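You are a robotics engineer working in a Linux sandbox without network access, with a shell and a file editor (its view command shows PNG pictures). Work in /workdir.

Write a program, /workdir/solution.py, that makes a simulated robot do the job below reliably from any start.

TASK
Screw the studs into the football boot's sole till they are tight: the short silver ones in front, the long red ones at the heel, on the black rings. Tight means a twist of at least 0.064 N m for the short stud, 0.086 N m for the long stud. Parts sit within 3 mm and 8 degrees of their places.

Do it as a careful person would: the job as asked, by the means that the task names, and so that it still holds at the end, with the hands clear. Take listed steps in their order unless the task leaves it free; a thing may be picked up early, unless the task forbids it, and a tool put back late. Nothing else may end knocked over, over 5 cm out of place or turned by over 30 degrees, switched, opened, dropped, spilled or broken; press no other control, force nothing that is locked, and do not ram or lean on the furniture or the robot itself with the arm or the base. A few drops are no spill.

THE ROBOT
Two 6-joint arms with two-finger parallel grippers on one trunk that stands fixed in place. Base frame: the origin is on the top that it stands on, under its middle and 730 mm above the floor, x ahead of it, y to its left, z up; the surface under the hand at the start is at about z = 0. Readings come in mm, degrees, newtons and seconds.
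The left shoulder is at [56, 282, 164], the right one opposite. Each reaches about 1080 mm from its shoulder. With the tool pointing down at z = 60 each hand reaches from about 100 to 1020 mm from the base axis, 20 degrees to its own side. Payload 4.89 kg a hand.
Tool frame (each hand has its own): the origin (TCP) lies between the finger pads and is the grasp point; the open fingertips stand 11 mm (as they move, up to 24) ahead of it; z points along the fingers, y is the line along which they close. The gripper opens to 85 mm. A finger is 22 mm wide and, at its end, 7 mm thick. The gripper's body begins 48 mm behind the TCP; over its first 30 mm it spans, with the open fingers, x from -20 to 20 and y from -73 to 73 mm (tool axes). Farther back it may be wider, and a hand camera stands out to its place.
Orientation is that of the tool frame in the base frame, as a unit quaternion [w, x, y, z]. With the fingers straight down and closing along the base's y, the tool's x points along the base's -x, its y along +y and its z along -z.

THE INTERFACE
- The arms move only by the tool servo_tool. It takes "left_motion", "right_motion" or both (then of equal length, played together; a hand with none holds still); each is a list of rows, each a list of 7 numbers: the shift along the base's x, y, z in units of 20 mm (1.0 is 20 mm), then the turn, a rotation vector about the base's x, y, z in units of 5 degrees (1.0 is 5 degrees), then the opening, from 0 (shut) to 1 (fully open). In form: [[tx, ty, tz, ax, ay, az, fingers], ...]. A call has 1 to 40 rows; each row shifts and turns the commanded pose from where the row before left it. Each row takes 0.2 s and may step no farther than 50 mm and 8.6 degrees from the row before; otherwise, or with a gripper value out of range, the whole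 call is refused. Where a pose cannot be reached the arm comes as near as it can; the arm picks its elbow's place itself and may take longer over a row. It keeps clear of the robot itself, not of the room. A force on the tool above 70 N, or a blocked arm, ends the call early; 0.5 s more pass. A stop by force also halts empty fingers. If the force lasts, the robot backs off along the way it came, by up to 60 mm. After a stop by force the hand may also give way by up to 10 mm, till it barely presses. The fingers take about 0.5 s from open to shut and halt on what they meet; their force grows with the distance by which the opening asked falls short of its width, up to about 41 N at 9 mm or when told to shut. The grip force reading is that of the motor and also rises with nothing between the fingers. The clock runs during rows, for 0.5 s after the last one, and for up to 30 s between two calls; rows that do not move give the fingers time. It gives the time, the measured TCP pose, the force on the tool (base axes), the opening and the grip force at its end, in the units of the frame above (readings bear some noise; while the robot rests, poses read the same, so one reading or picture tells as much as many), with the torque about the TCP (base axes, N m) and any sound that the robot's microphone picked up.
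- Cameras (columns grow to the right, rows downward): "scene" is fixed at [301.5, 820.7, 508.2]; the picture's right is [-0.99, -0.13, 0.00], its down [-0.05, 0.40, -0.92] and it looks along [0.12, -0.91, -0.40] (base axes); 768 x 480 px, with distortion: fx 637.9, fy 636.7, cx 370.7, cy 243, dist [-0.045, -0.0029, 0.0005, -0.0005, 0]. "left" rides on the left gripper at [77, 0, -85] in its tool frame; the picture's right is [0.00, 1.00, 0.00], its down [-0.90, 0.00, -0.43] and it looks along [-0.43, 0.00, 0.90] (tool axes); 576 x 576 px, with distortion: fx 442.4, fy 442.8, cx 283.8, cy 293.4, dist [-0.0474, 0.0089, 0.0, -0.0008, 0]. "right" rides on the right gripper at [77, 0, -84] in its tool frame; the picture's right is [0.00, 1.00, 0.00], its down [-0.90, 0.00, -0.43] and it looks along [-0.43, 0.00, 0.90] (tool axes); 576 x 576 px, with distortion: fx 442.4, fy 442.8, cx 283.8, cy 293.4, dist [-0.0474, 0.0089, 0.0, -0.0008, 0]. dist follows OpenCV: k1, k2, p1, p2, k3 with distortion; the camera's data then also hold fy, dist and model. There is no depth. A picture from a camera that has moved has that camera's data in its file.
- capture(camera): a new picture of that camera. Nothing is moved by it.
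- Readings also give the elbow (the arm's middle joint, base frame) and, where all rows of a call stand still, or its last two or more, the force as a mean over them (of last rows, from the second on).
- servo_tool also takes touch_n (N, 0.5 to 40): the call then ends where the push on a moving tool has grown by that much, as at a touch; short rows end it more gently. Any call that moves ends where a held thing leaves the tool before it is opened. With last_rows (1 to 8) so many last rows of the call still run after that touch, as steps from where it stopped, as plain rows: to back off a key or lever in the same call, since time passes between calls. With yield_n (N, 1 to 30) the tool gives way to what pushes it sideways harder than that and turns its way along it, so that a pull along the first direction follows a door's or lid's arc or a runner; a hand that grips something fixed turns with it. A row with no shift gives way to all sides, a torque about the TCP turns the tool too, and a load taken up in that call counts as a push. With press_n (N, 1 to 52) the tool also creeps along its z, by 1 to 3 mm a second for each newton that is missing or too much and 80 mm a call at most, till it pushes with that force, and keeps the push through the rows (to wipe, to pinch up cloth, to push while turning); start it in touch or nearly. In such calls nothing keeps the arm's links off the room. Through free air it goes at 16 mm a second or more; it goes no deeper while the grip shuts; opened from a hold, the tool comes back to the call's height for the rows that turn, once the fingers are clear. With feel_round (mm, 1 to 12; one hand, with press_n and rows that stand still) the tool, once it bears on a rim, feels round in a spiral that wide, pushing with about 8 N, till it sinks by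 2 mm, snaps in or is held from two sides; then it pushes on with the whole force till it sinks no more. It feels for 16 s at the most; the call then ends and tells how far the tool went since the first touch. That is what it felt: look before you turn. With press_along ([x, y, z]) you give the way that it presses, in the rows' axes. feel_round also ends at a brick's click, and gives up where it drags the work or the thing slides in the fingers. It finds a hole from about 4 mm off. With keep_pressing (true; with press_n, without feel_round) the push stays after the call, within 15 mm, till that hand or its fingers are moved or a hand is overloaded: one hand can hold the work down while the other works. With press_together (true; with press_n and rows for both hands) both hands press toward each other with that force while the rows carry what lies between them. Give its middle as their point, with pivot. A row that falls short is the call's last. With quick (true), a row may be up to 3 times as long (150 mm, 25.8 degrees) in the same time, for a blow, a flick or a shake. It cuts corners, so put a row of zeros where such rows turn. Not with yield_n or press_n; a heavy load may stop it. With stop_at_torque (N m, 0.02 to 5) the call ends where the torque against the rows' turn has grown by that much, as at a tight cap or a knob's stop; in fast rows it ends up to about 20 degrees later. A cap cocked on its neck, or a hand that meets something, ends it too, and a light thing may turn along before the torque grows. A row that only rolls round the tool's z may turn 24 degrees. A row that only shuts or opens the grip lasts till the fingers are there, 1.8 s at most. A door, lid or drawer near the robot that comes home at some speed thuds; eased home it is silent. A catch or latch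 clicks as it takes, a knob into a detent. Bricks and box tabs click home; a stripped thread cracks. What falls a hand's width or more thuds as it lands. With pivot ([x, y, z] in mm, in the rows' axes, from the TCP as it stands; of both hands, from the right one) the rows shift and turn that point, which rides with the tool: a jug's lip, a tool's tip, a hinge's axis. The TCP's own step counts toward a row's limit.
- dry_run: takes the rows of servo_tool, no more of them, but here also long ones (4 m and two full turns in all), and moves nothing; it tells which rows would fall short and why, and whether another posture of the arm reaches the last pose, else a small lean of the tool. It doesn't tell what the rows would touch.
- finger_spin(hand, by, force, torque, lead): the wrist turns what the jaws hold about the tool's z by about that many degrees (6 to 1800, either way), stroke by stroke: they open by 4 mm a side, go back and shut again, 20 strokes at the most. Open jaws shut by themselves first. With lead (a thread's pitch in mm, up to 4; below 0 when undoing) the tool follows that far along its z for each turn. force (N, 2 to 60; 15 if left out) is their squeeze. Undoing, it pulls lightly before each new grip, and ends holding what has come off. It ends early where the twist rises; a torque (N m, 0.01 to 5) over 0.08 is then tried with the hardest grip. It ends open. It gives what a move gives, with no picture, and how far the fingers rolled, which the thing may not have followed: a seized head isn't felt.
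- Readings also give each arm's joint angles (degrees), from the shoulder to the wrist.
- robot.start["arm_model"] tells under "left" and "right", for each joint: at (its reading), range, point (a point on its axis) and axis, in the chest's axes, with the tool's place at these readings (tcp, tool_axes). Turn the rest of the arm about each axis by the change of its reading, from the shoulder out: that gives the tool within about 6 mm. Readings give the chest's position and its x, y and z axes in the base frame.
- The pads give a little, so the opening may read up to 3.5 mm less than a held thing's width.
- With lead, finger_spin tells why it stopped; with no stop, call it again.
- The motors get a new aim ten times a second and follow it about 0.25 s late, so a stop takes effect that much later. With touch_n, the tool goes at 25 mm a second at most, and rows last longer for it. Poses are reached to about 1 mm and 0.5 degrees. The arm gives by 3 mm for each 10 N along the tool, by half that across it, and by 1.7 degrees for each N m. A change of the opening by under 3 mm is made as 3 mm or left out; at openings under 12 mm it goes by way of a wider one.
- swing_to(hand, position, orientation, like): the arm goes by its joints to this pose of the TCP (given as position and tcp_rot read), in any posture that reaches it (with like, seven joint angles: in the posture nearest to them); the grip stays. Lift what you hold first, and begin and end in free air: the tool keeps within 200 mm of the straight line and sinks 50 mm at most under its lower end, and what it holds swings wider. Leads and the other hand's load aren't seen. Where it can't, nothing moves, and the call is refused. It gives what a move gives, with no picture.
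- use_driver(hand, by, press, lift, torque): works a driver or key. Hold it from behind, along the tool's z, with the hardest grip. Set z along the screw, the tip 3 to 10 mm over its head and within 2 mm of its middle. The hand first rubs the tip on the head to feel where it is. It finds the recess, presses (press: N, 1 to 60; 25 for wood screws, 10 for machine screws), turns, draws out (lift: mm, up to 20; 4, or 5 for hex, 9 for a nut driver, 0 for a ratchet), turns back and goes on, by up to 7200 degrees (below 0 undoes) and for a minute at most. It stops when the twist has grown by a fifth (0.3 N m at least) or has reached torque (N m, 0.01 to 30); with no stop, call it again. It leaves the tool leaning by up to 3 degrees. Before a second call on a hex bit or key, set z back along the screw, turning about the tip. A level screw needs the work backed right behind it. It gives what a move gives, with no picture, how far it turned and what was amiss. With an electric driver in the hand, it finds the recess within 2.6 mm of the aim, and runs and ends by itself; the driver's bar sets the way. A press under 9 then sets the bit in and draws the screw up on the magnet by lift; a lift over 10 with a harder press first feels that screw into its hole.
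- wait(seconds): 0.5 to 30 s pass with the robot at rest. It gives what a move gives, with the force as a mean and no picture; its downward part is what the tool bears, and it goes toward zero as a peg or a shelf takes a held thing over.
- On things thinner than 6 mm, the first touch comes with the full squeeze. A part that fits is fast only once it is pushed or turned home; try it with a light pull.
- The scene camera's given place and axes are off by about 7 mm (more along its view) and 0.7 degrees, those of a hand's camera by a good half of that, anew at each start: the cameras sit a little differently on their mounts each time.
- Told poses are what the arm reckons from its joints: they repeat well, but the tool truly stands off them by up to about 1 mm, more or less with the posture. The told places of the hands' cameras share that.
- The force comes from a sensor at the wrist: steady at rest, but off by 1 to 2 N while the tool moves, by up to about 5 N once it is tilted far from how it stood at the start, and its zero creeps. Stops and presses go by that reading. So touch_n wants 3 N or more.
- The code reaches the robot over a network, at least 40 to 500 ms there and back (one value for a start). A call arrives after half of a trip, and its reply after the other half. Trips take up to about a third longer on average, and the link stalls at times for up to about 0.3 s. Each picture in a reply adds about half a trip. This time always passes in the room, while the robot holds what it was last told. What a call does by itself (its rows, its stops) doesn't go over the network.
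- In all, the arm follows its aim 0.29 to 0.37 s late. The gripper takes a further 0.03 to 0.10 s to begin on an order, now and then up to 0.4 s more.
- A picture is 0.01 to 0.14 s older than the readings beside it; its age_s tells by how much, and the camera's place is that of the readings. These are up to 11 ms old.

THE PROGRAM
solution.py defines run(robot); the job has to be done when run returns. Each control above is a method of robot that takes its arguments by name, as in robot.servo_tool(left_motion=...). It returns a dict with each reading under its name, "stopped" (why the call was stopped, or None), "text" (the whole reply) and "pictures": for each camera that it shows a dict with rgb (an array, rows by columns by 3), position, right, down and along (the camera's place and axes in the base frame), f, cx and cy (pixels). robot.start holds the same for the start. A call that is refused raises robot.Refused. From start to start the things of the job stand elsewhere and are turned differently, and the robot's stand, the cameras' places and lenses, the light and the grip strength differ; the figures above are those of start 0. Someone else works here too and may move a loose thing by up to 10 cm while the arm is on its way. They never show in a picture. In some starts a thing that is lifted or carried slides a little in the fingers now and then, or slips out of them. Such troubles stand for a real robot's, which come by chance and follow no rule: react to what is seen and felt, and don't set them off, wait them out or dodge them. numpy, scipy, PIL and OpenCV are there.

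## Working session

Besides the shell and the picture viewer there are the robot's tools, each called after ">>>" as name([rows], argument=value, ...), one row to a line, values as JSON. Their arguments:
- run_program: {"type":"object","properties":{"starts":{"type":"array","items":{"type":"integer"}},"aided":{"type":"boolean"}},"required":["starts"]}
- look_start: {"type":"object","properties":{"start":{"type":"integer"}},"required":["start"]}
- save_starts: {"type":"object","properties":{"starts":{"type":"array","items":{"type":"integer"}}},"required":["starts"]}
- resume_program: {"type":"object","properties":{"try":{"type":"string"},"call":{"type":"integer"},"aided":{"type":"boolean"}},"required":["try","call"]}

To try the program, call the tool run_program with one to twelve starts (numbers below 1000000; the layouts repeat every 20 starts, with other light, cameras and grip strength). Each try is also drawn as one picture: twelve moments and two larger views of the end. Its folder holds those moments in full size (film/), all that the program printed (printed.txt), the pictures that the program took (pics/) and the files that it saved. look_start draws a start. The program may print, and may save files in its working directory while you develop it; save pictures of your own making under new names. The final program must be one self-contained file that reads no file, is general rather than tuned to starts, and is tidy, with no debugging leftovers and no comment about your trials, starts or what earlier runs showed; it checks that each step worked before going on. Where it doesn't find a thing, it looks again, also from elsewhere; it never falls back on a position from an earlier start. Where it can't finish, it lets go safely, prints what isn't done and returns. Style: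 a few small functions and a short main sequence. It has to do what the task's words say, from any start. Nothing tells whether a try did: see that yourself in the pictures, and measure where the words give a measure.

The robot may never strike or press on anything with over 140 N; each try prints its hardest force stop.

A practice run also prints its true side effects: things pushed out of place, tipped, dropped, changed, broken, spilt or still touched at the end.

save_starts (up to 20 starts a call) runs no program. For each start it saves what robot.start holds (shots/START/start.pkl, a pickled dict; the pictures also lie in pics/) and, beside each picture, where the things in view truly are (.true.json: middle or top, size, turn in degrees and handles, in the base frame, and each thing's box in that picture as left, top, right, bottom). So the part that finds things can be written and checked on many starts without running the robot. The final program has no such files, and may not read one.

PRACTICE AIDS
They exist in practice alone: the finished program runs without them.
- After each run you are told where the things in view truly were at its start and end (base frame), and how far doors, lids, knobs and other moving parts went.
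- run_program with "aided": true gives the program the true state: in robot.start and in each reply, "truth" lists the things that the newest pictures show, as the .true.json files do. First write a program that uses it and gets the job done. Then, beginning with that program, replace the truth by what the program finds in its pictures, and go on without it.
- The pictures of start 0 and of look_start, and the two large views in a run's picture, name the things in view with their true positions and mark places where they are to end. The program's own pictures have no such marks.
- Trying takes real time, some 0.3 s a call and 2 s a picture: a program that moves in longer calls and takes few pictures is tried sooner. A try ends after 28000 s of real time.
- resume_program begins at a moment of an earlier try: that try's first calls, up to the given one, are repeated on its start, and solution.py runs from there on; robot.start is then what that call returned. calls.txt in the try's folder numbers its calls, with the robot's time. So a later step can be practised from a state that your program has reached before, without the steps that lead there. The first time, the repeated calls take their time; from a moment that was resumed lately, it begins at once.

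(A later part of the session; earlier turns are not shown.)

```bash
cd /workdir; d=runs/011_start0; sed -e "s/'stops so far: 1, the hardest at 70 N',\? \?//; s/; the commanded pose is now the measured one//; s/ (right hand)//; s/the torque grew by the amount asked/TQ/; s/{'press_n': 4, 'stop_at_torque': 0.05}/ROLL/" $d/printed.txt > tmp/p.txt; awk '/===== ring 0/,/===== ring 1/' tmp/p.txt | grep -v "part\|TRUTH" | tail -16| cut -c1-170; awk '/===== long stud 0/,/===== long stud 1/' tmp/p.txt | grep -v "part\|TRUTH" | tail -n +14 | cut -c1-190; grep -n "70 N" $d/printed.txt | head -1 | cut -c1-600
```

```text
     t 50.2 [321.1, -166.4, 48.0] [-0.1  0.2 -0.3] F [-1.1, -0.4, 0.6] Tz 0.0 op 22.1 40.9 j6 22.8 
  offset [-0.04 -0.    0.  ] width 22.1
     t 51.6 [321.7, -166.2, 62.6] [-0.1 -0.2  0.3] F [-0.8, -0.3, -0.6] Tz -0.01 op 22.1 40.4 j6 22.5 
     t 53.4 [319.9, -166.7, 190.4] [-0.1  0.3 -0.3] F [-0.8, -0.5, -0.3] Tz -0.01 op 22.1 41.0 j6 22.8 
     t 56.5 [397.4, 218.1, 190.2] [-0.1 -0.1  0.3] F [-0.4, -0.4, -0.6] Tz 0.0 op 22.1 40.9 j6 51.5 
     t 57.8 [397.5, 218.2, 165.2] [ 0.3 -0.1 -0.2] F [-0.9, -0.3, 0.3] Tz 0.01 op 22.1 40.7 j6 51.2 
  socket [397.23 217.95 114.6 ] [397.41 217.39 114.6 ]
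     t 59.5 [396.7, 217.5, 144.0] [-0.2  0.   0.3] F [-0.8, -0.1, 0.2] Tz 0.01 op 22.1 40.4 j6 51.6 
     t 60.6 [397.6, 217.6, 143.9] [-0.2 -0.1 -0.2] F [-0.6, -0.2, 0.4] Tz 0.01 op 22.1 41.3 j6 51.6 
  aim error [ 0.23  0.22 -0.1 ]
    {'press_n': 5} t 62.5 [397.7, 217.2, 136.3] [-0.2 -0.  -0.1] F [-1.3, 1.1, 1.0] Tz 0.0 op 22.1 40.6 j6 51.6 
    {'press_n': 3} t 63.5 [397.5, 216.9, 136.4] [-0.2 -0.  -0.2] F [-0.5, 1.3, 0.1] Tz 0.01 op 22.1 41.0 j6 51.6 ['stopped in row 3: the force on the tool passed its limi
     t 64.8 [397.6, 217.0, 137.2] [-0.2 -0.1 -0.2] F [-0.8, -0.2, -0.4] Tz -0.01 op 22.1 40.9 j6 51.6 []
     t 66.3 [397.6, 216.9, 137.2] [-0.2  0.   0.2] F [-0.4, -0.4, -0.5] Tz -0.01 op 34.3 0.1 j6 51.5 []
     t 68.1 [397.3, 217.2, 167.7] [-0.2 -0.1 -0.2] F [-0.5, -0.4, -0.3] Tz -0.02 op 34.3 0.0 j6 51.6 []
===== ring 1
     t 121.8 [397.3, 218.0, 174.4] [126.8   0.2   0.1] F [-0.5, 0.0, 0.3] Tz 0.0 op 16.0 40.4 j6 -75.3 []
  socket [397.23 217.95 114.6 ] [397.63 217.16 114.6 ]
     t 123.5 [397.4, 216.8, 153.1] [126.3   0.2   0.2] F [-0.6, -0.4, 0.4] Tz 0.01 op 16.0 40.6 j6 -74.9 []
     t 124.6 [397.4, 216.7, 153.1] [126.8  -0.3   0. ] F [-0.7, -0.3, 0.0] Tz 0.01 op 16.0 40.4 j6 -75.5 []
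  aim error [-0.2 -0.5  0.1]
    {'press_n': 5} t 126.5 [397.6, 217.4, 148.0] [126.8  -0.2  -0.2] F [-1.5, -1.5, 5.1] Tz 0.0 op 16.0 40.5 j6 -75.5 []
    ROLL t 135.4 [397.4, 217.5, 147.5] [-113.3   -0.3   -0. ] F [-1.3, -0.6, 3.1] Tz 0.02 op 16.0 40.7 j6 164.7 []
     t 137.0 [397.6, 217.4, 146.0] [-113.3   -0.3   -0. ] F [-0.5, -0.5, 0.6] Tz 0.01 op 25.8 0.1 j6 164.7 []
     t 139.9 [397.5, 217.3, 145.6] [126.5  -0.4   0.1] F [-0.4, -0.2, 0.2] Tz 0.0 op 25.8 0.1 j6 -75.2 []
     t 141.0 [397.4, 217.3, 147.6] [126.4   0.4  -0.1] F [-0.5, 0.1, 0.4] Tz 0.0 op 25.8 0.1 j6 -74.9 []
     t 142.5 [397.5, 217.4, 147.7] [126.4   0.4  -0.1] F [0.3, 0.7, 0.4] Tz -0.01 op 16.0 40.7 j6 -74.9 []
    ROLL t 148.9 [397.5, 217.3, 147.1] [-113.6    0.4   -0.2] F [-0.3, -0.6, 4.0] Tz 0.01 op 16.0 41.0 j6 164.9 []
     t 150.8 [397.5, 217.3, 147.1] [-113.5    0.4   -0.2] F [-0.6, -0.1, -0.3] Tz 0.0 op 25.8 0.0 j6 164.9 []
     t 153.8 [397.8, 217.4, 145.1] [126.8   0.2  -0.1] F [-0.9, -0.7, -0.3] Tz 0.0 op 25.8 0.0 j6 -75.4 []
     t 154.9 [397.6, 217.5, 147.2] [126.8   0.2  -0.2] F [-0.9, -0.6, -0.5] Tz 0.0 op 25.8 0.0 j6 -75.3 []
     t 156.4 [397.5, 217.4, 147.2] [126.8   0.2  -0.1] F [-1.5, -1.1, -0.5] Tz -0.01 op 16.0 40.5 j6 -75.3 []
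    ROLL t 162.3 [397.5, 217.8, 146.7] [-113.4    0.2   -0.1] F [-1.3, -1.9, 3.9] Tz 0.0 op 16.0 40.7 j6 164.7 []
     t 164.3 [397.5, 217.5, 146.6] [-113.4    0.2   -0.1] F [-0.9, -0.5, -0.3] Tz -0.02 op 25.8 0.1 j6 164.7 []
     t 167.2 [397.9, 217.8, 144.2] [126.6   0.1   0.1] F [-0.5, -0.4, 0.3] Tz 0.0 op 25.8 0.1 j6 -75.2 []
     t 168.3 [397.7, 217.7, 147.5] [126.5   0.1   0.1] F [-0.5, -0.6, -0.1] Tz -0.01 op 25.8 0.0 j6 -75.1 []
     t 169.9 [397.5, 217.6, 147.5] [126.5   0.1   0.1] F [-1.3, -1.6, 0.0] Tz -0.01 op 16.0 41.2 j6 -75.1 []
    ROLL t 177.8 [397.8, 217.5, 146.7] [-113.3    0.1   -0.1] F [-1.9, -1.8, 4.3] Tz 0.01 op 16.0 40.9 j6 164.5 []
     t 179.8 [397.8, 217.5, 146.7] [-113.3    0.1   -0.1] F [-0.7, -0.7, -0.3] Tz 0.0 op 25.8 0.2 j6 164.5 []
     t 182.7 [397.7, 217.4, 144.5] [126.7   0.1   0.1] F [-0.6, -0.4, -0.3] Tz 0.0 op 25.8 0.1 j6 -75.3 []
     t 183.8 [397.7, 217.4, 147.3] [126.5   0.1   0.1] F [0.0, -0.7, -0.1] Tz -0.01 op 25.8 0.0 j6 -75.2 []
     t 185.3 [397.6, 217.2, 147.2] [126.5   0.2  -0.4] F [-0.3, -0.9, -0.5] Tz -0.01 op 16.0 40.4 j6 -75.1 []
    ROLL t 192.5 [397.9, 217.7, 146.6] [-113.3    0.1   -0.2] F [-1.2, -1.9, 4.5] Tz 0.0 op 16.0 40.8 j6 164.6 []
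     t 194.4 [397.9, 217.7, 146.6] [-113.3    0.1   -0.2] F [-1.1, -0.6, 0.1] Tz -0.01 op 25.8 0.0 j6 164.6 []
     t 197.3 [397.7, 217.4, 144.8] [126.7  -0.3   0. ] F [-0.7, -0.4, -0.1] Tz -0.01 op 25.8 0.0 j6 -75.4 []
     t 198.5 [397.5, 217.4, 146.8] [126.6  -0.   -0.5] F [-0.6, -0.2, -0.4] Tz -0.01 op 25.8 0.0 j6 -75.2 []
     t 200.0 [397.5, 217.4, 146.9] [126.6   0.4  -0.3] F [-0.8, -1.0, 0.2] Tz 0.0 op 16.0 40.7 j6 -75.1 []
    ROLL t 206.3 [397.6, 217.5, 146.4] [-113.3    0.4   -0.2] F [-0.2, -2.0, 3.7] Tz 0.0 op 16.0 40.4 j6 164.6 []
     t 208.3 [397.6, 217.5, 146.3] [-113.3    0.3   -0.3] F [-0.2, -0.6, -0.5] Tz -0.01 op 25.8 0.1 j6 164.6 []
     t 211.2 [398.1, 217.5, 144.8] [126.8   0.3  -0. ] F [-1.1, -1.1, 0.1] Tz 0.0 op 25.8 0.0 j6 -75.3 []
     t 212.3 [398.0, 217.3, 146.0] [126.7  -0.2  -0.3] F [-0.8, -0.8, -0.4] Tz -0.01 op 25.8 0.1 j6 -75.4 []
     t 213.8 [397.8, 217.0, 146.1] [126.7  -0.1  -0.2] F [-2.2, -2.4, -0.1] Tz -0.01 op 16.0 40.6 j6 -75.4 []
    ROLL t 220.6 [397.8, 217.5, 145.5] [-113.5   -0.1   -0.1] F [-1.6, -2.0, 4.0] Tz 0.01 op 16.0 40.5 j6 164.8 []
     t 222.5 [397.8, 217.5, 145.5] [-113.4   -0.1   -0.1] F [-0.5, -0.5, -0.4] Tz 0.01 op 25.8 0.0 j6 164.8 []
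     t 225.5 [397.7, 217.5, 143.6] [126.6  -0.3   0. ] F [-0.1, -0.4, -0.5] Tz -0.01 op 25.8 0.0 j6 -75.3 []
     t 226.7 [397.7, 217.3, 145.7] [126.9   0.   -0.3] F [-0.3, -0.5, -0.8] Tz 0.0 op 25.8 0.1 j6 -75.5 []
     t 228.2 [397.6, 217.3, 145.9] [127.    0.1  -0.4] F [-1.2, -0.6, -0.3] Tz -0.01 op 16.0 41.0 j6 -75.5 []
    ROLL t 236.1 [397.8, 217.4, 145.4] [-113.4    0.2   -0.4] F [-0.9, -1.9, 3.9] Tz 0.0 op 16.0 40.6 j6 164.6 []
     t 238.1 [397.8, 217.4, 145.3] [-113.4    0.2   -0.4] F [-0.1, -0.6, -0.7] Tz -0.01 op 25.8 0.1 j6 164.6 []
     t 241.0 [397.5, 217.0, 143.4] [127.    0.2  -0.2] F [-1.0, -0.4, -0.2] Tz 0.0 op 25.8 0.0 j6 -75.6 []
     t 242.1 [397.9, 217.0, 145.3] [126.9   0.2  -0.2] F [-0.6, -0.5, -0.5] Tz 0.01 op 25.8 0.2 j6 -75.5 []
     t 243.8 [397.9, 216.9, 145.3] [126.9   0.2  -0.2] F [-1.0, -0.6, -0.5] Tz 0.0 op 16.0 40.9 j6 -75.5 []
    ROLL t 249.2 [397.9, 217.5, 144.8] [-98.4   0.2  -0.1] F [-0.3, -0.4, -0.1] Tz -0.05 op 16.0 41.1 j6 149.8 ['stopped in row 21: TQ']
     t 250.8 [397.9, 217.5, 144.8] [-98.1   0.2  -0.1] F [-0.4, -0.5, -0.3] Tz 0.0 op 25.8 0.1 j6 149.4 []
     t 253.7 [398.0, 217.7, 144.6] [142.1   0.1   0.1] F [-0.8, -0.5, 0.4] Tz 0.0 op 25.8 0.0 j6 -90.7 []
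     t 254.8 [398.0, 217.7, 144.6] [141.9   0.    0.1] F [-0.7, -0.5, 0.5] Tz 0.0 op 25.8 0.0 j6 -90.5 []
     t 256.4 [397.8, 217.4, 144.8] [141.9   0.    0.1] F [-1.8, -2.4, 0.4] Tz -0.01 op 16.0 40.8 j6 -90.5 []
    ROLL t 257.2 [397.8, 217.3, 144.8] [141.1  -0.1   0. ] F [-0.6, -0.9, -0.1] Tz -0.05 op 16.0 40.6 j6 -89.8 ['stopped in row 2: TQ']
     t 258.8 [397.8, 217.3, 144.8] [141.4  -0.1   0. ] F [-0.5, -0.8, -0.4] Tz 0.01 op 25.8 0.1 j6 -90.1 []
     t 259.7 [397.8, 217.3, 144.8] [141.4  -0.1   0. ] F [-0.4, -0.7, -0.4] Tz 0.0 op 25.8 0.0 j6 -90.1 []
     t 260.8 [397.9, 217.3, 144.8] [141.4  -0.1   0. ] F [-0.5, -0.8, -0.3] Tz 0.0 op 25.8 0.1 j6 -90.1 []
     t 262.3 [397.9, 217.3, 144.8] [141.4  -0.1   0. ] F [-0.5, -0.7, 0.0] Tz 0.01 op 16.0 40.5 j6 -90.1 []
     t 263.7 [397.9, 217.3, 144.8] [138.7  -0.1   0. ] F [-0.5, -0.1, -0.5] Tz 0.05 op 16.0 41.1 j6 -87.4 []
     t 265.0 [397.9, 217.3, 144.8] [135.8  -0.1   0. ] F [-0.7, -1.0, 0.8] Tz 0.05 op 16.0 40.3 j6 -84.4 []
     t 266.3 [397.9, 217.3, 144.8] [132.6  -0.1   0. ] F [-0.5, -0.7, 0.4] Tz 0.12 op 16.0 41.0 j6 -81.3 []
     t 267.6 [397.9, 217.3, 144.8] [129.8  -0.1   0. ] F [-0.2, -0.9, 0.2] Tz 0.07 op 16.0 41.2 j6 -78.4 []
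     t 269.0 [397.9, 217.3, 144.8] [126.9  -0.2   0.1] F [-1.1, -1.0, 0.9] Tz 0.13 op 16.0 40.8 j6 -75.6 []
     t 270.3 [397.9, 217.3, 144.8] [124.1  -0.2   0.1] F [-0.9, -0.3, 0.5] Tz 0.22 op 16.0 40.8 j6 -72.7 []
     t 271.8 [397.9, 217.3, 144.8] [123.4  -0.2   0.1] F [-0.8, 0.0, -0.1] Tz -0.01 op 25.8 0.1 j6 -72.1 []
     t 273.4 [397.6, 216.9, 179.9] [123.4   0.5  -0.3] F [-0.1, -0.4, -0.6] Tz -0.01 op 25.8 0.0 j6 -71.9 []
===== long stud 1
50:    {'press_n': 3} t 63.5 [397.5, 216.9, 136.4] [-0.2 -0.  -0.2] F [-0.5, 1.3, 0.1] Tz 0.01 op 22.1 41.0 j6 51.6 ['stops so far: 1, the hardest at 70 N', 'stopped in row 3 (right hand): the force on the tool passed its limit at 70 N (the readings are from after the stop); the commanded pose is now the measured one']
```

View /workdir/runs/011_start0/film.png

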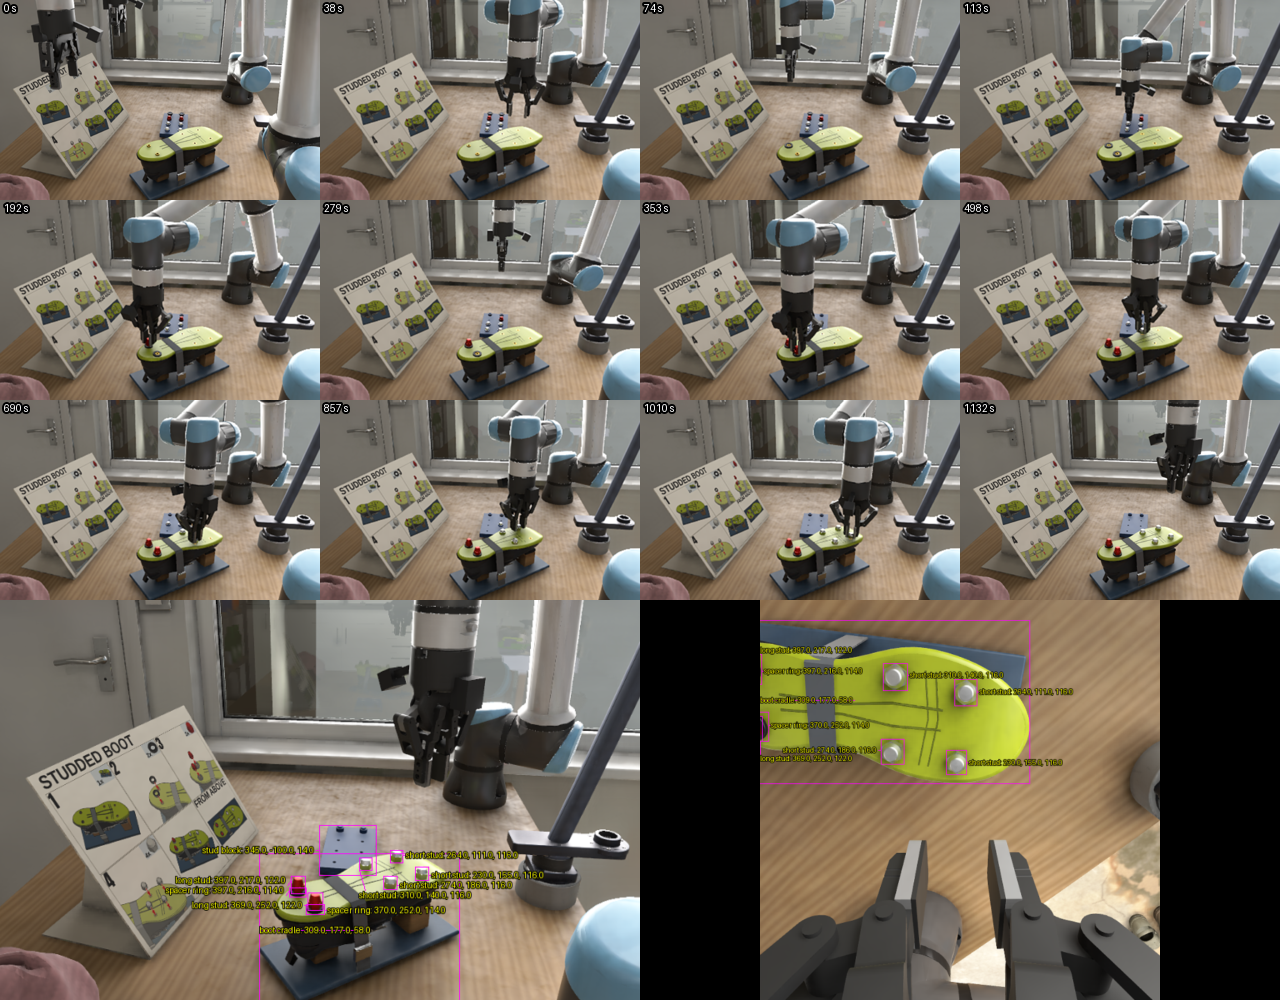

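```bash
cd /workdir; ls; ls runs tmp; cat solution.py
```

```text
pics
runs
shots
solution.py
start0
tmp
runs:
002_start0
003_start0
004_start0
004_start2
004_start6
004_start9
005_start0
006_start0
007_start0
008_start0
009_start0
010_start0
011_start0

tmp:
a.png
b1.py
b2.py
base.py
m0.png
m12.png
m18.png
m6.png
mont.py
p.txt
t1.py
t2.py
v1.py
vis0.py
import pickle
from collections import namedtuple

import cv2
import numpy as np
from scipy.ndimage import map_coordinates
from scipy.optimize import least_squares
from scipy.spatial.transform import Rotation as Rot

np.set_printoptions(precision=2, suppress=True, linewidth=200)
LOG = []
DOWN = Rot.from_quat([0, 1, 0, 0])
UP = np.array([0.0, 0.0, 1.0])
SOLE_Z = 112.0
SOCKETS = np.array([[-94, 22.5, 114.6], [-94, -22.5, 114.6], [22, 29, 112], [22, -29, 112], [76, 24, 112], [76, -32, 112]])
Kind = namedtuple('Kind', 'name width mid_z grip_z seat_z twist')
RING = Kind('ring', 22, 27, 48.0, 136, 0)
LONG = Kind('long stud', 16, 25, 43.0, 143, 0.086)
SHORT = Kind('short stud', 16, 25, 43.0, 139, 0.064)


def spin(deg):
    return Rot.from_euler('z', deg, degrees=True)


def wrap(a, period=360):
    return (a + period / 2) % period - period / 2


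class Hand:
    def __init__(self, robot, side):
        self.robot, self.side, self.reply = robot, side, robot.start
        self.opening = 85
        self.mount = None

    def read(self, name):
        return np.array(self.reply[f'{self.side}_{name}'], float)

    @property
    def position(self):
        return self.read('position')

    @property
    def rotation(self):
        return Rot.from_quat(np.roll(self.read('tcp_rot'), -1))

    @property
    def yaw(self):
        return wrap((self.rotation * DOWN.inv()).as_euler('ZYX', degrees=True)[0] - 10) + 10

    def show(self, tag):
        l = self.reply; k = self.side
        e = (self.rotation * DOWN.inv()).as_euler('ZYX', degrees=True)
        extra = [x for x in l['text'].split('\n') if not x.startswith(('left_', 'right_', 'chest', 'time', 'right joints', 'left joints'))]
        print('   ', tag, 't', l['time'], l[k + '_position'], np.round(e, 1), 'F', l[k + '_wrist_force'], 'Tz', l[k + '_torque'][2], 'op', l[k + '_opening'], l[k + '_finger_force'], 'j6', l[k + '_joint angles'][-1], extra or '')

    def play(self, steps, rest=0, **options):
        rows = [[*map(float, np.r_[np.divide(d, 20), np.divide(w, 5)]), self.opening / 85] for d, w in steps]
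        rows += [[0.0] * 6 + [self.opening / 85]] * rest
        self.reply = self.robot.servo_tool(**{f'{self.side}_motion': rows}, **options)
        self.show(str(options or ''))
        return self.reply['stopped']

    def move(self, goal, yaw=None, step=40, rest=1, **options):
        yaw = self.yaw if yaw is None else yaw
        shift = np.array(goal, float) - self.position
        lean = (spin(self.yaw) * DOWN * self.rotation.inv()).as_rotvec(degrees=True)
        turn = UP * (yaw - self.yaw)
        n = int(max(np.linalg.norm(shift) / step, abs(yaw - self.yaw) / 7.5)) + 1
        steps = [(shift / n, turn / n + (lean if i == 0 else 0)) for i in range(n)]
        return self.play(steps, rest, **options)

    def roll(self, angle, step=20, rest=0, **options):
        n = int(abs(angle) / step - 1e-6) + 1
        axis = self.rotation.apply(UP)
        return self.play([(0 * UP, -UP * angle / n)] * n, rest, **options)

    def grip(self, opening):
        self.opening = opening
        self.play([], 3)
        return float(self.read('opening'))

    def look(self, tag=''):
        reply = self.robot.capture(camera=self.side)
        picture = reply['pictures'][self.side]
        if self.mount is None:
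            axes = Rot.from_matrix(np.array([picture[k] for k in ('right', 'down', 'along')]).T)
            back = self.rotation.inv()
            self.mount = np.r_[back.apply(picture['position'] - self.position), (back * axes).as_rotvec()]
        LOG.append(dict(tag=tag, pic=picture, p=self.position, q=self.rotation.as_quat(), mount=self.mount, truth=reply.get('truth'), op=float(self.read('opening'))))
        for t in reply.get('truth') or []:
            if tag.startswith(('held', 'socket', 'done')) and t['name'] in ('short stud', 'long stud', 'spacer ring') and np.linalg.norm(t['centre'] - self.position) < 45:
                print('   TRUTH', tag, t['name'], 'in tool', self.rotation.inv().apply(t['centre'] - self.position), t['centre'], 'tilt', t['tilt'])
        return View(picture, self.position, self.rotation, self.mount)


class View:
    def __init__(self, picture, tcp, tool, mount):
        self.rgb = picture['rgb'].astype(np.float32)
        self.lens = np.array([[picture['f'], 0, picture['cx']], [0, picture['fy'], picture['cy']], [0, 0, 1.0]])
        self.dist = np.array(picture['dist'], float)
        self.tcp, self.tool = tcp, tool
        self.set_mount(mount)

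    def set_mount(self, mount):
        self.place = self.tcp + self.tool.apply(mount[:3])
        self.axes = (self.tool * Rot.from_rotvec(mount[3:])).as_matrix()
        return self

    def pixel(self, points):
        q = (points - self.place) @ self.axes
        x, y = q[..., 0] / q[..., 2], q[..., 1] / q[..., 2]
        k1, k2, p1, p2, k3 = self.dist
        r = x * x + y * y
        g = 1 + r * (k1 + r * (k2 + r * k3))
        bent = np.stack([x * g + 2 * p1 * x * y + p2 * (r + 2 * x * x), y * g + p1 * (r + 2 * y * y) + 2 * p2 * x * y], -1)
        return bent * np.diag(self.lens)[:2] + self.lens[:2, 2]

    def point(self, pixels, z):
        flat = cv2.undistortPoints(np.array(pixels, float).reshape(-1, 1, 2), self.lens, self.dist).reshape(-1, 2)
        rays = np.c_[flat, np.ones(len(flat))] @ self.axes.T
        return self.place + rays * (z - self.place[2]) / rays[:, 2:]

    def plan(self, centre, half, res):
        """The picture laid flat on the level plane through centre, and the place of each of its cells."""
        g = np.arange(-half, half + res / 2, res)
        x, y = np.meshgrid(g, g)
        cells = np.stack([x, y, 0 * x], -1) + centre
        uv = self.pixel(cells).astype(np.float32)
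        return cv2.remap(self.rgb, uv[..., 0], uv[..., 1], cv2.INTER_LINEAR), cells


def lime(rgb):
    r, g, b = np.moveaxis(cv2.GaussianBlur(rgb, (0, 0), 1), -1, 0)
    return (g > 0.94 * r) & (b < 0.72 * g) & (g > 45)


def blue(rgb):
    r, g, b = np.moveaxis(cv2.GaussianBlur(rgb, (0, 0), 1), -1, 0)
    tint = (b - r) / (b + r + 6)
    rough = (tint > 0.17) & (b > 1.15 * g)
    return tint > 0.66 * np.median(tint[rough]) if rough.any() else rough


def regions(mask, least):
    count, labels, stats, _ = cv2.connectedComponentsWithStats(mask.astype(np.uint8), connectivity=4)
    order = np.argsort(-stats[1:, 4]) + 1
    return [labels == i for i in order if stats[i, 4] >= least]


def hull(mask):
    out = np.zeros(mask.shape, np.uint8)
    cv2.fillConvexPoly(out, cv2.convexHull(cv2.findNonZero(mask.astype(np.uint8))), 1)
    return out > 0


def sole_outline(view):
    """Middle, heading and length of the biggest lime patch."""
    flat, cells = view.plan(np.r_[view.point([288, 230], SOLE_Z)[0]], 300, 1.5)
    mask = lime(flat)
    joined = cv2.morphologyEx(mask.astype(np.uint8), cv2.MORPH_CLOSE, cv2.getStructuringElement(cv2.MORPH_ELLIPSE, (25, 25)))
    solid = cv2.morphologyEx(cv2.morphologyEx(mask.astype(np.uint8), cv2.MORPH_CLOSE, np.ones((3, 3))), cv2.MORPH_OPEN, np.ones((5, 5)))
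    found = regions(solid, 800)
    if not found:
        return None
    toe = cells[found[0]].mean(0)
    rest = [m for m in found[1:] if abs(np.linalg.norm(cells[m].mean(0) - toe) - 140) < 30]
    if not rest:
        return toe, None
    heel = cells[rest[0]].mean(0)
    print('   sole', toe, heel, found[0].sum() * 2.25, rest[0].sum() * 2.25, np.linalg.norm(toe - heel))
    return (toe + heel) / 2, np.degrees(np.arctan2(*(toe - heel)[1::-1]))


def hole_near(view, guess, reach):
    """The middle of the dark bore inside brass that lies within reach of guess."""
    flat, cells = view.plan(guess, reach + 5, 0.2)
    brass = flat[..., 0] - flat[..., 2]
    r = np.hypot(*np.mgrid[-20:21, -20:21]) * 0.2
    score = cv2.matchTemplate(brass, np.clip(r - 2.2, 0, 0.6).astype(np.float32), cv2.TM_CCOEFF_NORMED, mask=(r < 3.9).astype(np.float32))
    score = np.nan_to_num(score, nan=0, posinf=0, neginf=0)
    i, j = np.unravel_index(score.argmax(), score.shape)
    if score[i, j] < 0.6:
        return None
    centre = cells[i + 20, j + 20].copy()
    a = np.arange(48) * np.pi / 24
    out = np.c_[np.cos(a), np.sin(a), 0 * a]
    radii = np.arange(1.4, 3.6, 0.05)
    full = cv2.GaussianBlur(view.rgb[..., 0] - view.rgb[..., 2], (0, 0), 0.7)
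    for _ in range(2):
        uv = view.pixel(centre + out[:, None] * radii[:, None])
        slope = np.gradient(map_coordinates(full, [uv[..., 1], uv[..., 0]], order=1), axis=1)
        weight = np.clip(slope - 0.5 * slope.max(1, keepdims=True), 1e-9, None)
        edge = weight @ radii / weight.sum(1)
        fit = least_squares(lambda x: out[:, :2] @ x[:2] + x[2] - edge, [0, 0, 2.5], loss='soft_l1', f_scale=0.15)
        centre[:2] += fit.x[:2]
    return centre


def sockets_at(pose):
    return spin(pose[2]).apply(SOCKETS) + [pose[0], pose[1], 0]


def camera_over(hand, point, height, yaw, ahead=0):
    offset = (spin(yaw) * DOWN).apply(hand.mount[:3]) + spin(yaw).apply([ahead, 0, 0])
    return np.r_[np.array(point[:2]) - offset[:2], height]


def park(left):
    base = np.array([60, 420, 0.0])
    heading = left.read('joint angles')[0]
    here = spin(heading).apply(left.position - base)
    folded = np.array([200, here[1], 620])
    way = [left.position + 0] + [base + spin(-heading).apply(p) for p in np.linspace(here, folded, 14)[1:]]
    way += [base + spin(-a).apply(folded) for a in np.linspace(heading, 55, 11)[1:]]
    left.play([(d, 0 * UP) for d in np.diff(way, axis=0)], 1)


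def find_sole(hand):
    spot, yaw = np.array([310, 190, SOLE_Z]), 0
    for attempt in range(5):
        hand.move(camera_over(hand, spot, 300, yaw, 90), yaw)
        seen = sole_outline(hand.look('sole'))
        if seen is None:
            continue
        middle, heading = seen
        if heading is not None and attempt > 0 and np.linalg.norm(middle - spot) < 15:
            centre = middle + spin(heading).apply([18.5, 0, 0])
            return np.array([centre[0], centre[1], heading + 1])
        spot = middle
        if heading is not None:
            yaw = wrap(heading + 90, 180)


def calibrate(hand, pose):
    seen = []
    toe = sockets_at(pose)[2:].mean(0)
    for yaw, height in ((-100, 230), (0, 260), (110, 230), (120, 175), (10, 175), (-100, 175)):
        hand.move(np.r_[toe[:2], height], yaw, rest=2)
        view = hand.look('cal')
        for k, guess in enumerate(sockets_at(pose)):
            hole = hole_near(view, guess, 14 if len(seen) < 8 else 6)
            if hole is not None and k >= 2:
                seen.append((view, k, view.pixel(hole)))
        told = hand.mount if len({id(v) for v, _, _ in seen}) <= 1 else told

        def misfit(x):
            places = sockets_at(x[6:])
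            return np.concatenate([v.set_mount(x[:6]).pixel(places[k]) - uv for v, k, uv in seen] + [(x[:6] - told) / [20, 20, 20, .03, .03, .03]])
        fit = least_squares(misfit, np.r_[hand.mount, pose], loss='soft_l1', f_scale=0.5, x_scale=[1, 1, 1, .01, .01, .01, 1, 1, 1])
        hand.mount, pose = fit.x[:6], fit.x[6:]
        print('  cal', len(seen), 'rms', np.sqrt(np.mean(fit.fun ** 2)), hand.mount, pose)
    return pose


def parts_in(view, res):
    flat, cells = view.plan(view.point([288, 200], 25)[0], 330 * res + 20, res)
    mask = blue(flat)
    parts = []
    for block in regions(mask, 2500 / res ** 2):
        inside = hull(block) & ~block
        inside = cv2.morphologyEx(inside.astype(np.uint8), cv2.MORPH_OPEN, cv2.getStructuringElement(cv2.MORPH_ELLIPSE, (int(3 / res) | 1,) * 2))
        for blob in regions(inside, 110 / res ** 2):
            blob = hull(blob)
            area = blob.sum() * res ** 2
            r, g, b = np.median(flat[blob], 0)
            kind = LONG if r > 1.7 * g else RING if area > 335 else SHORT
            middle = cells[blob].mean(0)
            z = (cells[blob] - middle) @ [1, 1j, 0]
            if area < 520:
                parts.append((kind, middle, np.degrees(np.angle(np.sum(z ** 6))) / 6, area))
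    return parts


def find_parts(hand):
    hand.move(camera_over(hand, [300, -125], 250, 0, 50), 0)
    parts = parts_in(hand.look('block'), 0.7)
    for p in parts:
        print('  part', p[0].name, *p[1:])
    return parts


def pick(hand, kind, spot):
    hand.opening = kind.width + 14
    hand.move(camera_over(hand, spot, 190, 0), 0)
    for attempt in range(3):
        hand.move(camera_over(hand, spot, 85, 0), 0, rest=2)
        parts = [p for p in parts_in(hand.look('part'), 0.25) if p[0] == kind]
        if not parts:
            return None
        _, middle, corner, area = min(parts, key=lambda p: np.linalg.norm(p[1] - spot))
        print('  pick', kind.name, middle, corner, area)
        off, spot = np.linalg.norm(middle - spot), middle
        if off < 8:
            break
    yaw = 0 if kind is RING else wrap(corner, 60)
    hand.move(np.r_[spot[:2], 66], yaw)
    hand.look('hover')
    hand.move(np.r_[spot[:2], kind.grip_z], yaw, step=6, touch_n=4)
    width = hand.grip(0)
    offset = hand.rotation.inv().apply(spot - hand.position) * [1, 0, 0]
    print('  offset', offset, 'width', width)
    hand.look('held0')
    grip_z = hand.position[2]
    hand.move(hand.position + 15 * UP, step=6, rest=0)
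    hand.move(np.r_[spot[:2], 190])
    hand.look('held1')
    return offset if abs(hand.read('opening') - kind.width) < 1.5 else None


def aim(hand, socket, offset, yaw, height):
    hand.move(np.r_[socket[:2], 190], yaw)
    hand.move(np.r_[socket[:2], height + 25], yaw, rest=2)
    hole = hole_near(hand.look('socket'), socket, 5)
    print('  socket', socket, hole)
    if hole is None:
        return None
    goal = np.r_[(hole - hand.rotation.apply(offset))[:2], height + 4]
    hand.move(goal, yaw, step=8)
    hand.move(goal, yaw)
    print('  aim error', hand.position - goal)
    return hole


def lay_ring(hand, socket, offset):
    if aim(hand, socket, offset, 0, RING.seat_z + 4) is None:
        return
    hand.play([], 6, press_n=5)
    hand.play([], 4, press_n=3)
    hand.look('held2')
    hand.move(hand.position + 1.0 * UP)
    hand.grip(34)
    hand.move(hand.position + 30 * UP, step=8)
    hand.look('done')


def screw(hand, kind, socket, offset):
    heading = np.degrees(np.arctan2(socket[1] + 420, socket[0] - 60)) - np.degrees(np.arcsin(133 / np.hypot(socket[1] + 420, socket[0] - 60)))
    first = heading + 75
    hole = aim(hand, socket, offset, first, kind.seat_z + 6)
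    if hole is None:
        return
    hand.play([], 6, press_n=5)
    hand.look('held2')
    for stroke in range(10):
        start = hand.yaw
        stopped = hand.roll(240, step=12, rest=2, press_n=4, stop_at_torque=0.05)
        if stopped and hand.read('torque')[2] > 0.035:
            break
        z = hand.position[2]
        hand.grip(26)
        back = 60 * round((first - hand.yaw) / 60)
        hand.roll(-back, step=22)
        hand.move(np.r_[hand.position[:2], z])
        hand.grip(0)
    for i in range(16):
        if hand.read('torque')[2] > 1.8 * kind.twist:
            break
        hand.roll(3, rest=2)
    hand.grip(26)
    hand.move(hand.position + 35 * UP, step=12)
    hand.look('done')


def run(robot):
    left, hand = Hand(robot, 'left'), Hand(robot, 'right')
    try:
        park(left)
        left.look('overview')
        hand.look('first')
        hand.move(np.r_[hand.position[:2], 350], 0)
        hand.move([330, -100, 330], 0)
        pose = find_sole(hand)
        pose = calibrate(hand, pose)
        for kind, k in [(RING, 0), (RING, 1), (LONG, 0), (LONG, 1), (SHORT, 2), (SHORT, 3), (SHORT, 4), (SHORT, 5)]:
            print('=====', kind.name, k)
            hand.opening = 36
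            hand.move(np.r_[hand.position[:2], 200])
            parts = [p for p in find_parts(hand) if p[0] == kind]
            offset = pick(hand, kind, parts[0][1]) if parts else None
            if offset is None:
                print('NOT PICKED')
                continue
            if kind is RING:
                lay_ring(hand, sockets_at(pose)[k], offset)
            else:
                screw(hand, kind, sockets_at(pose)[k], offset)
        hand.move(np.r_[hand.position[:2], 280])
        hand.look('end')
    finally:
        pickle.dump(LOG, open('log.pkl', 'wb'))
```

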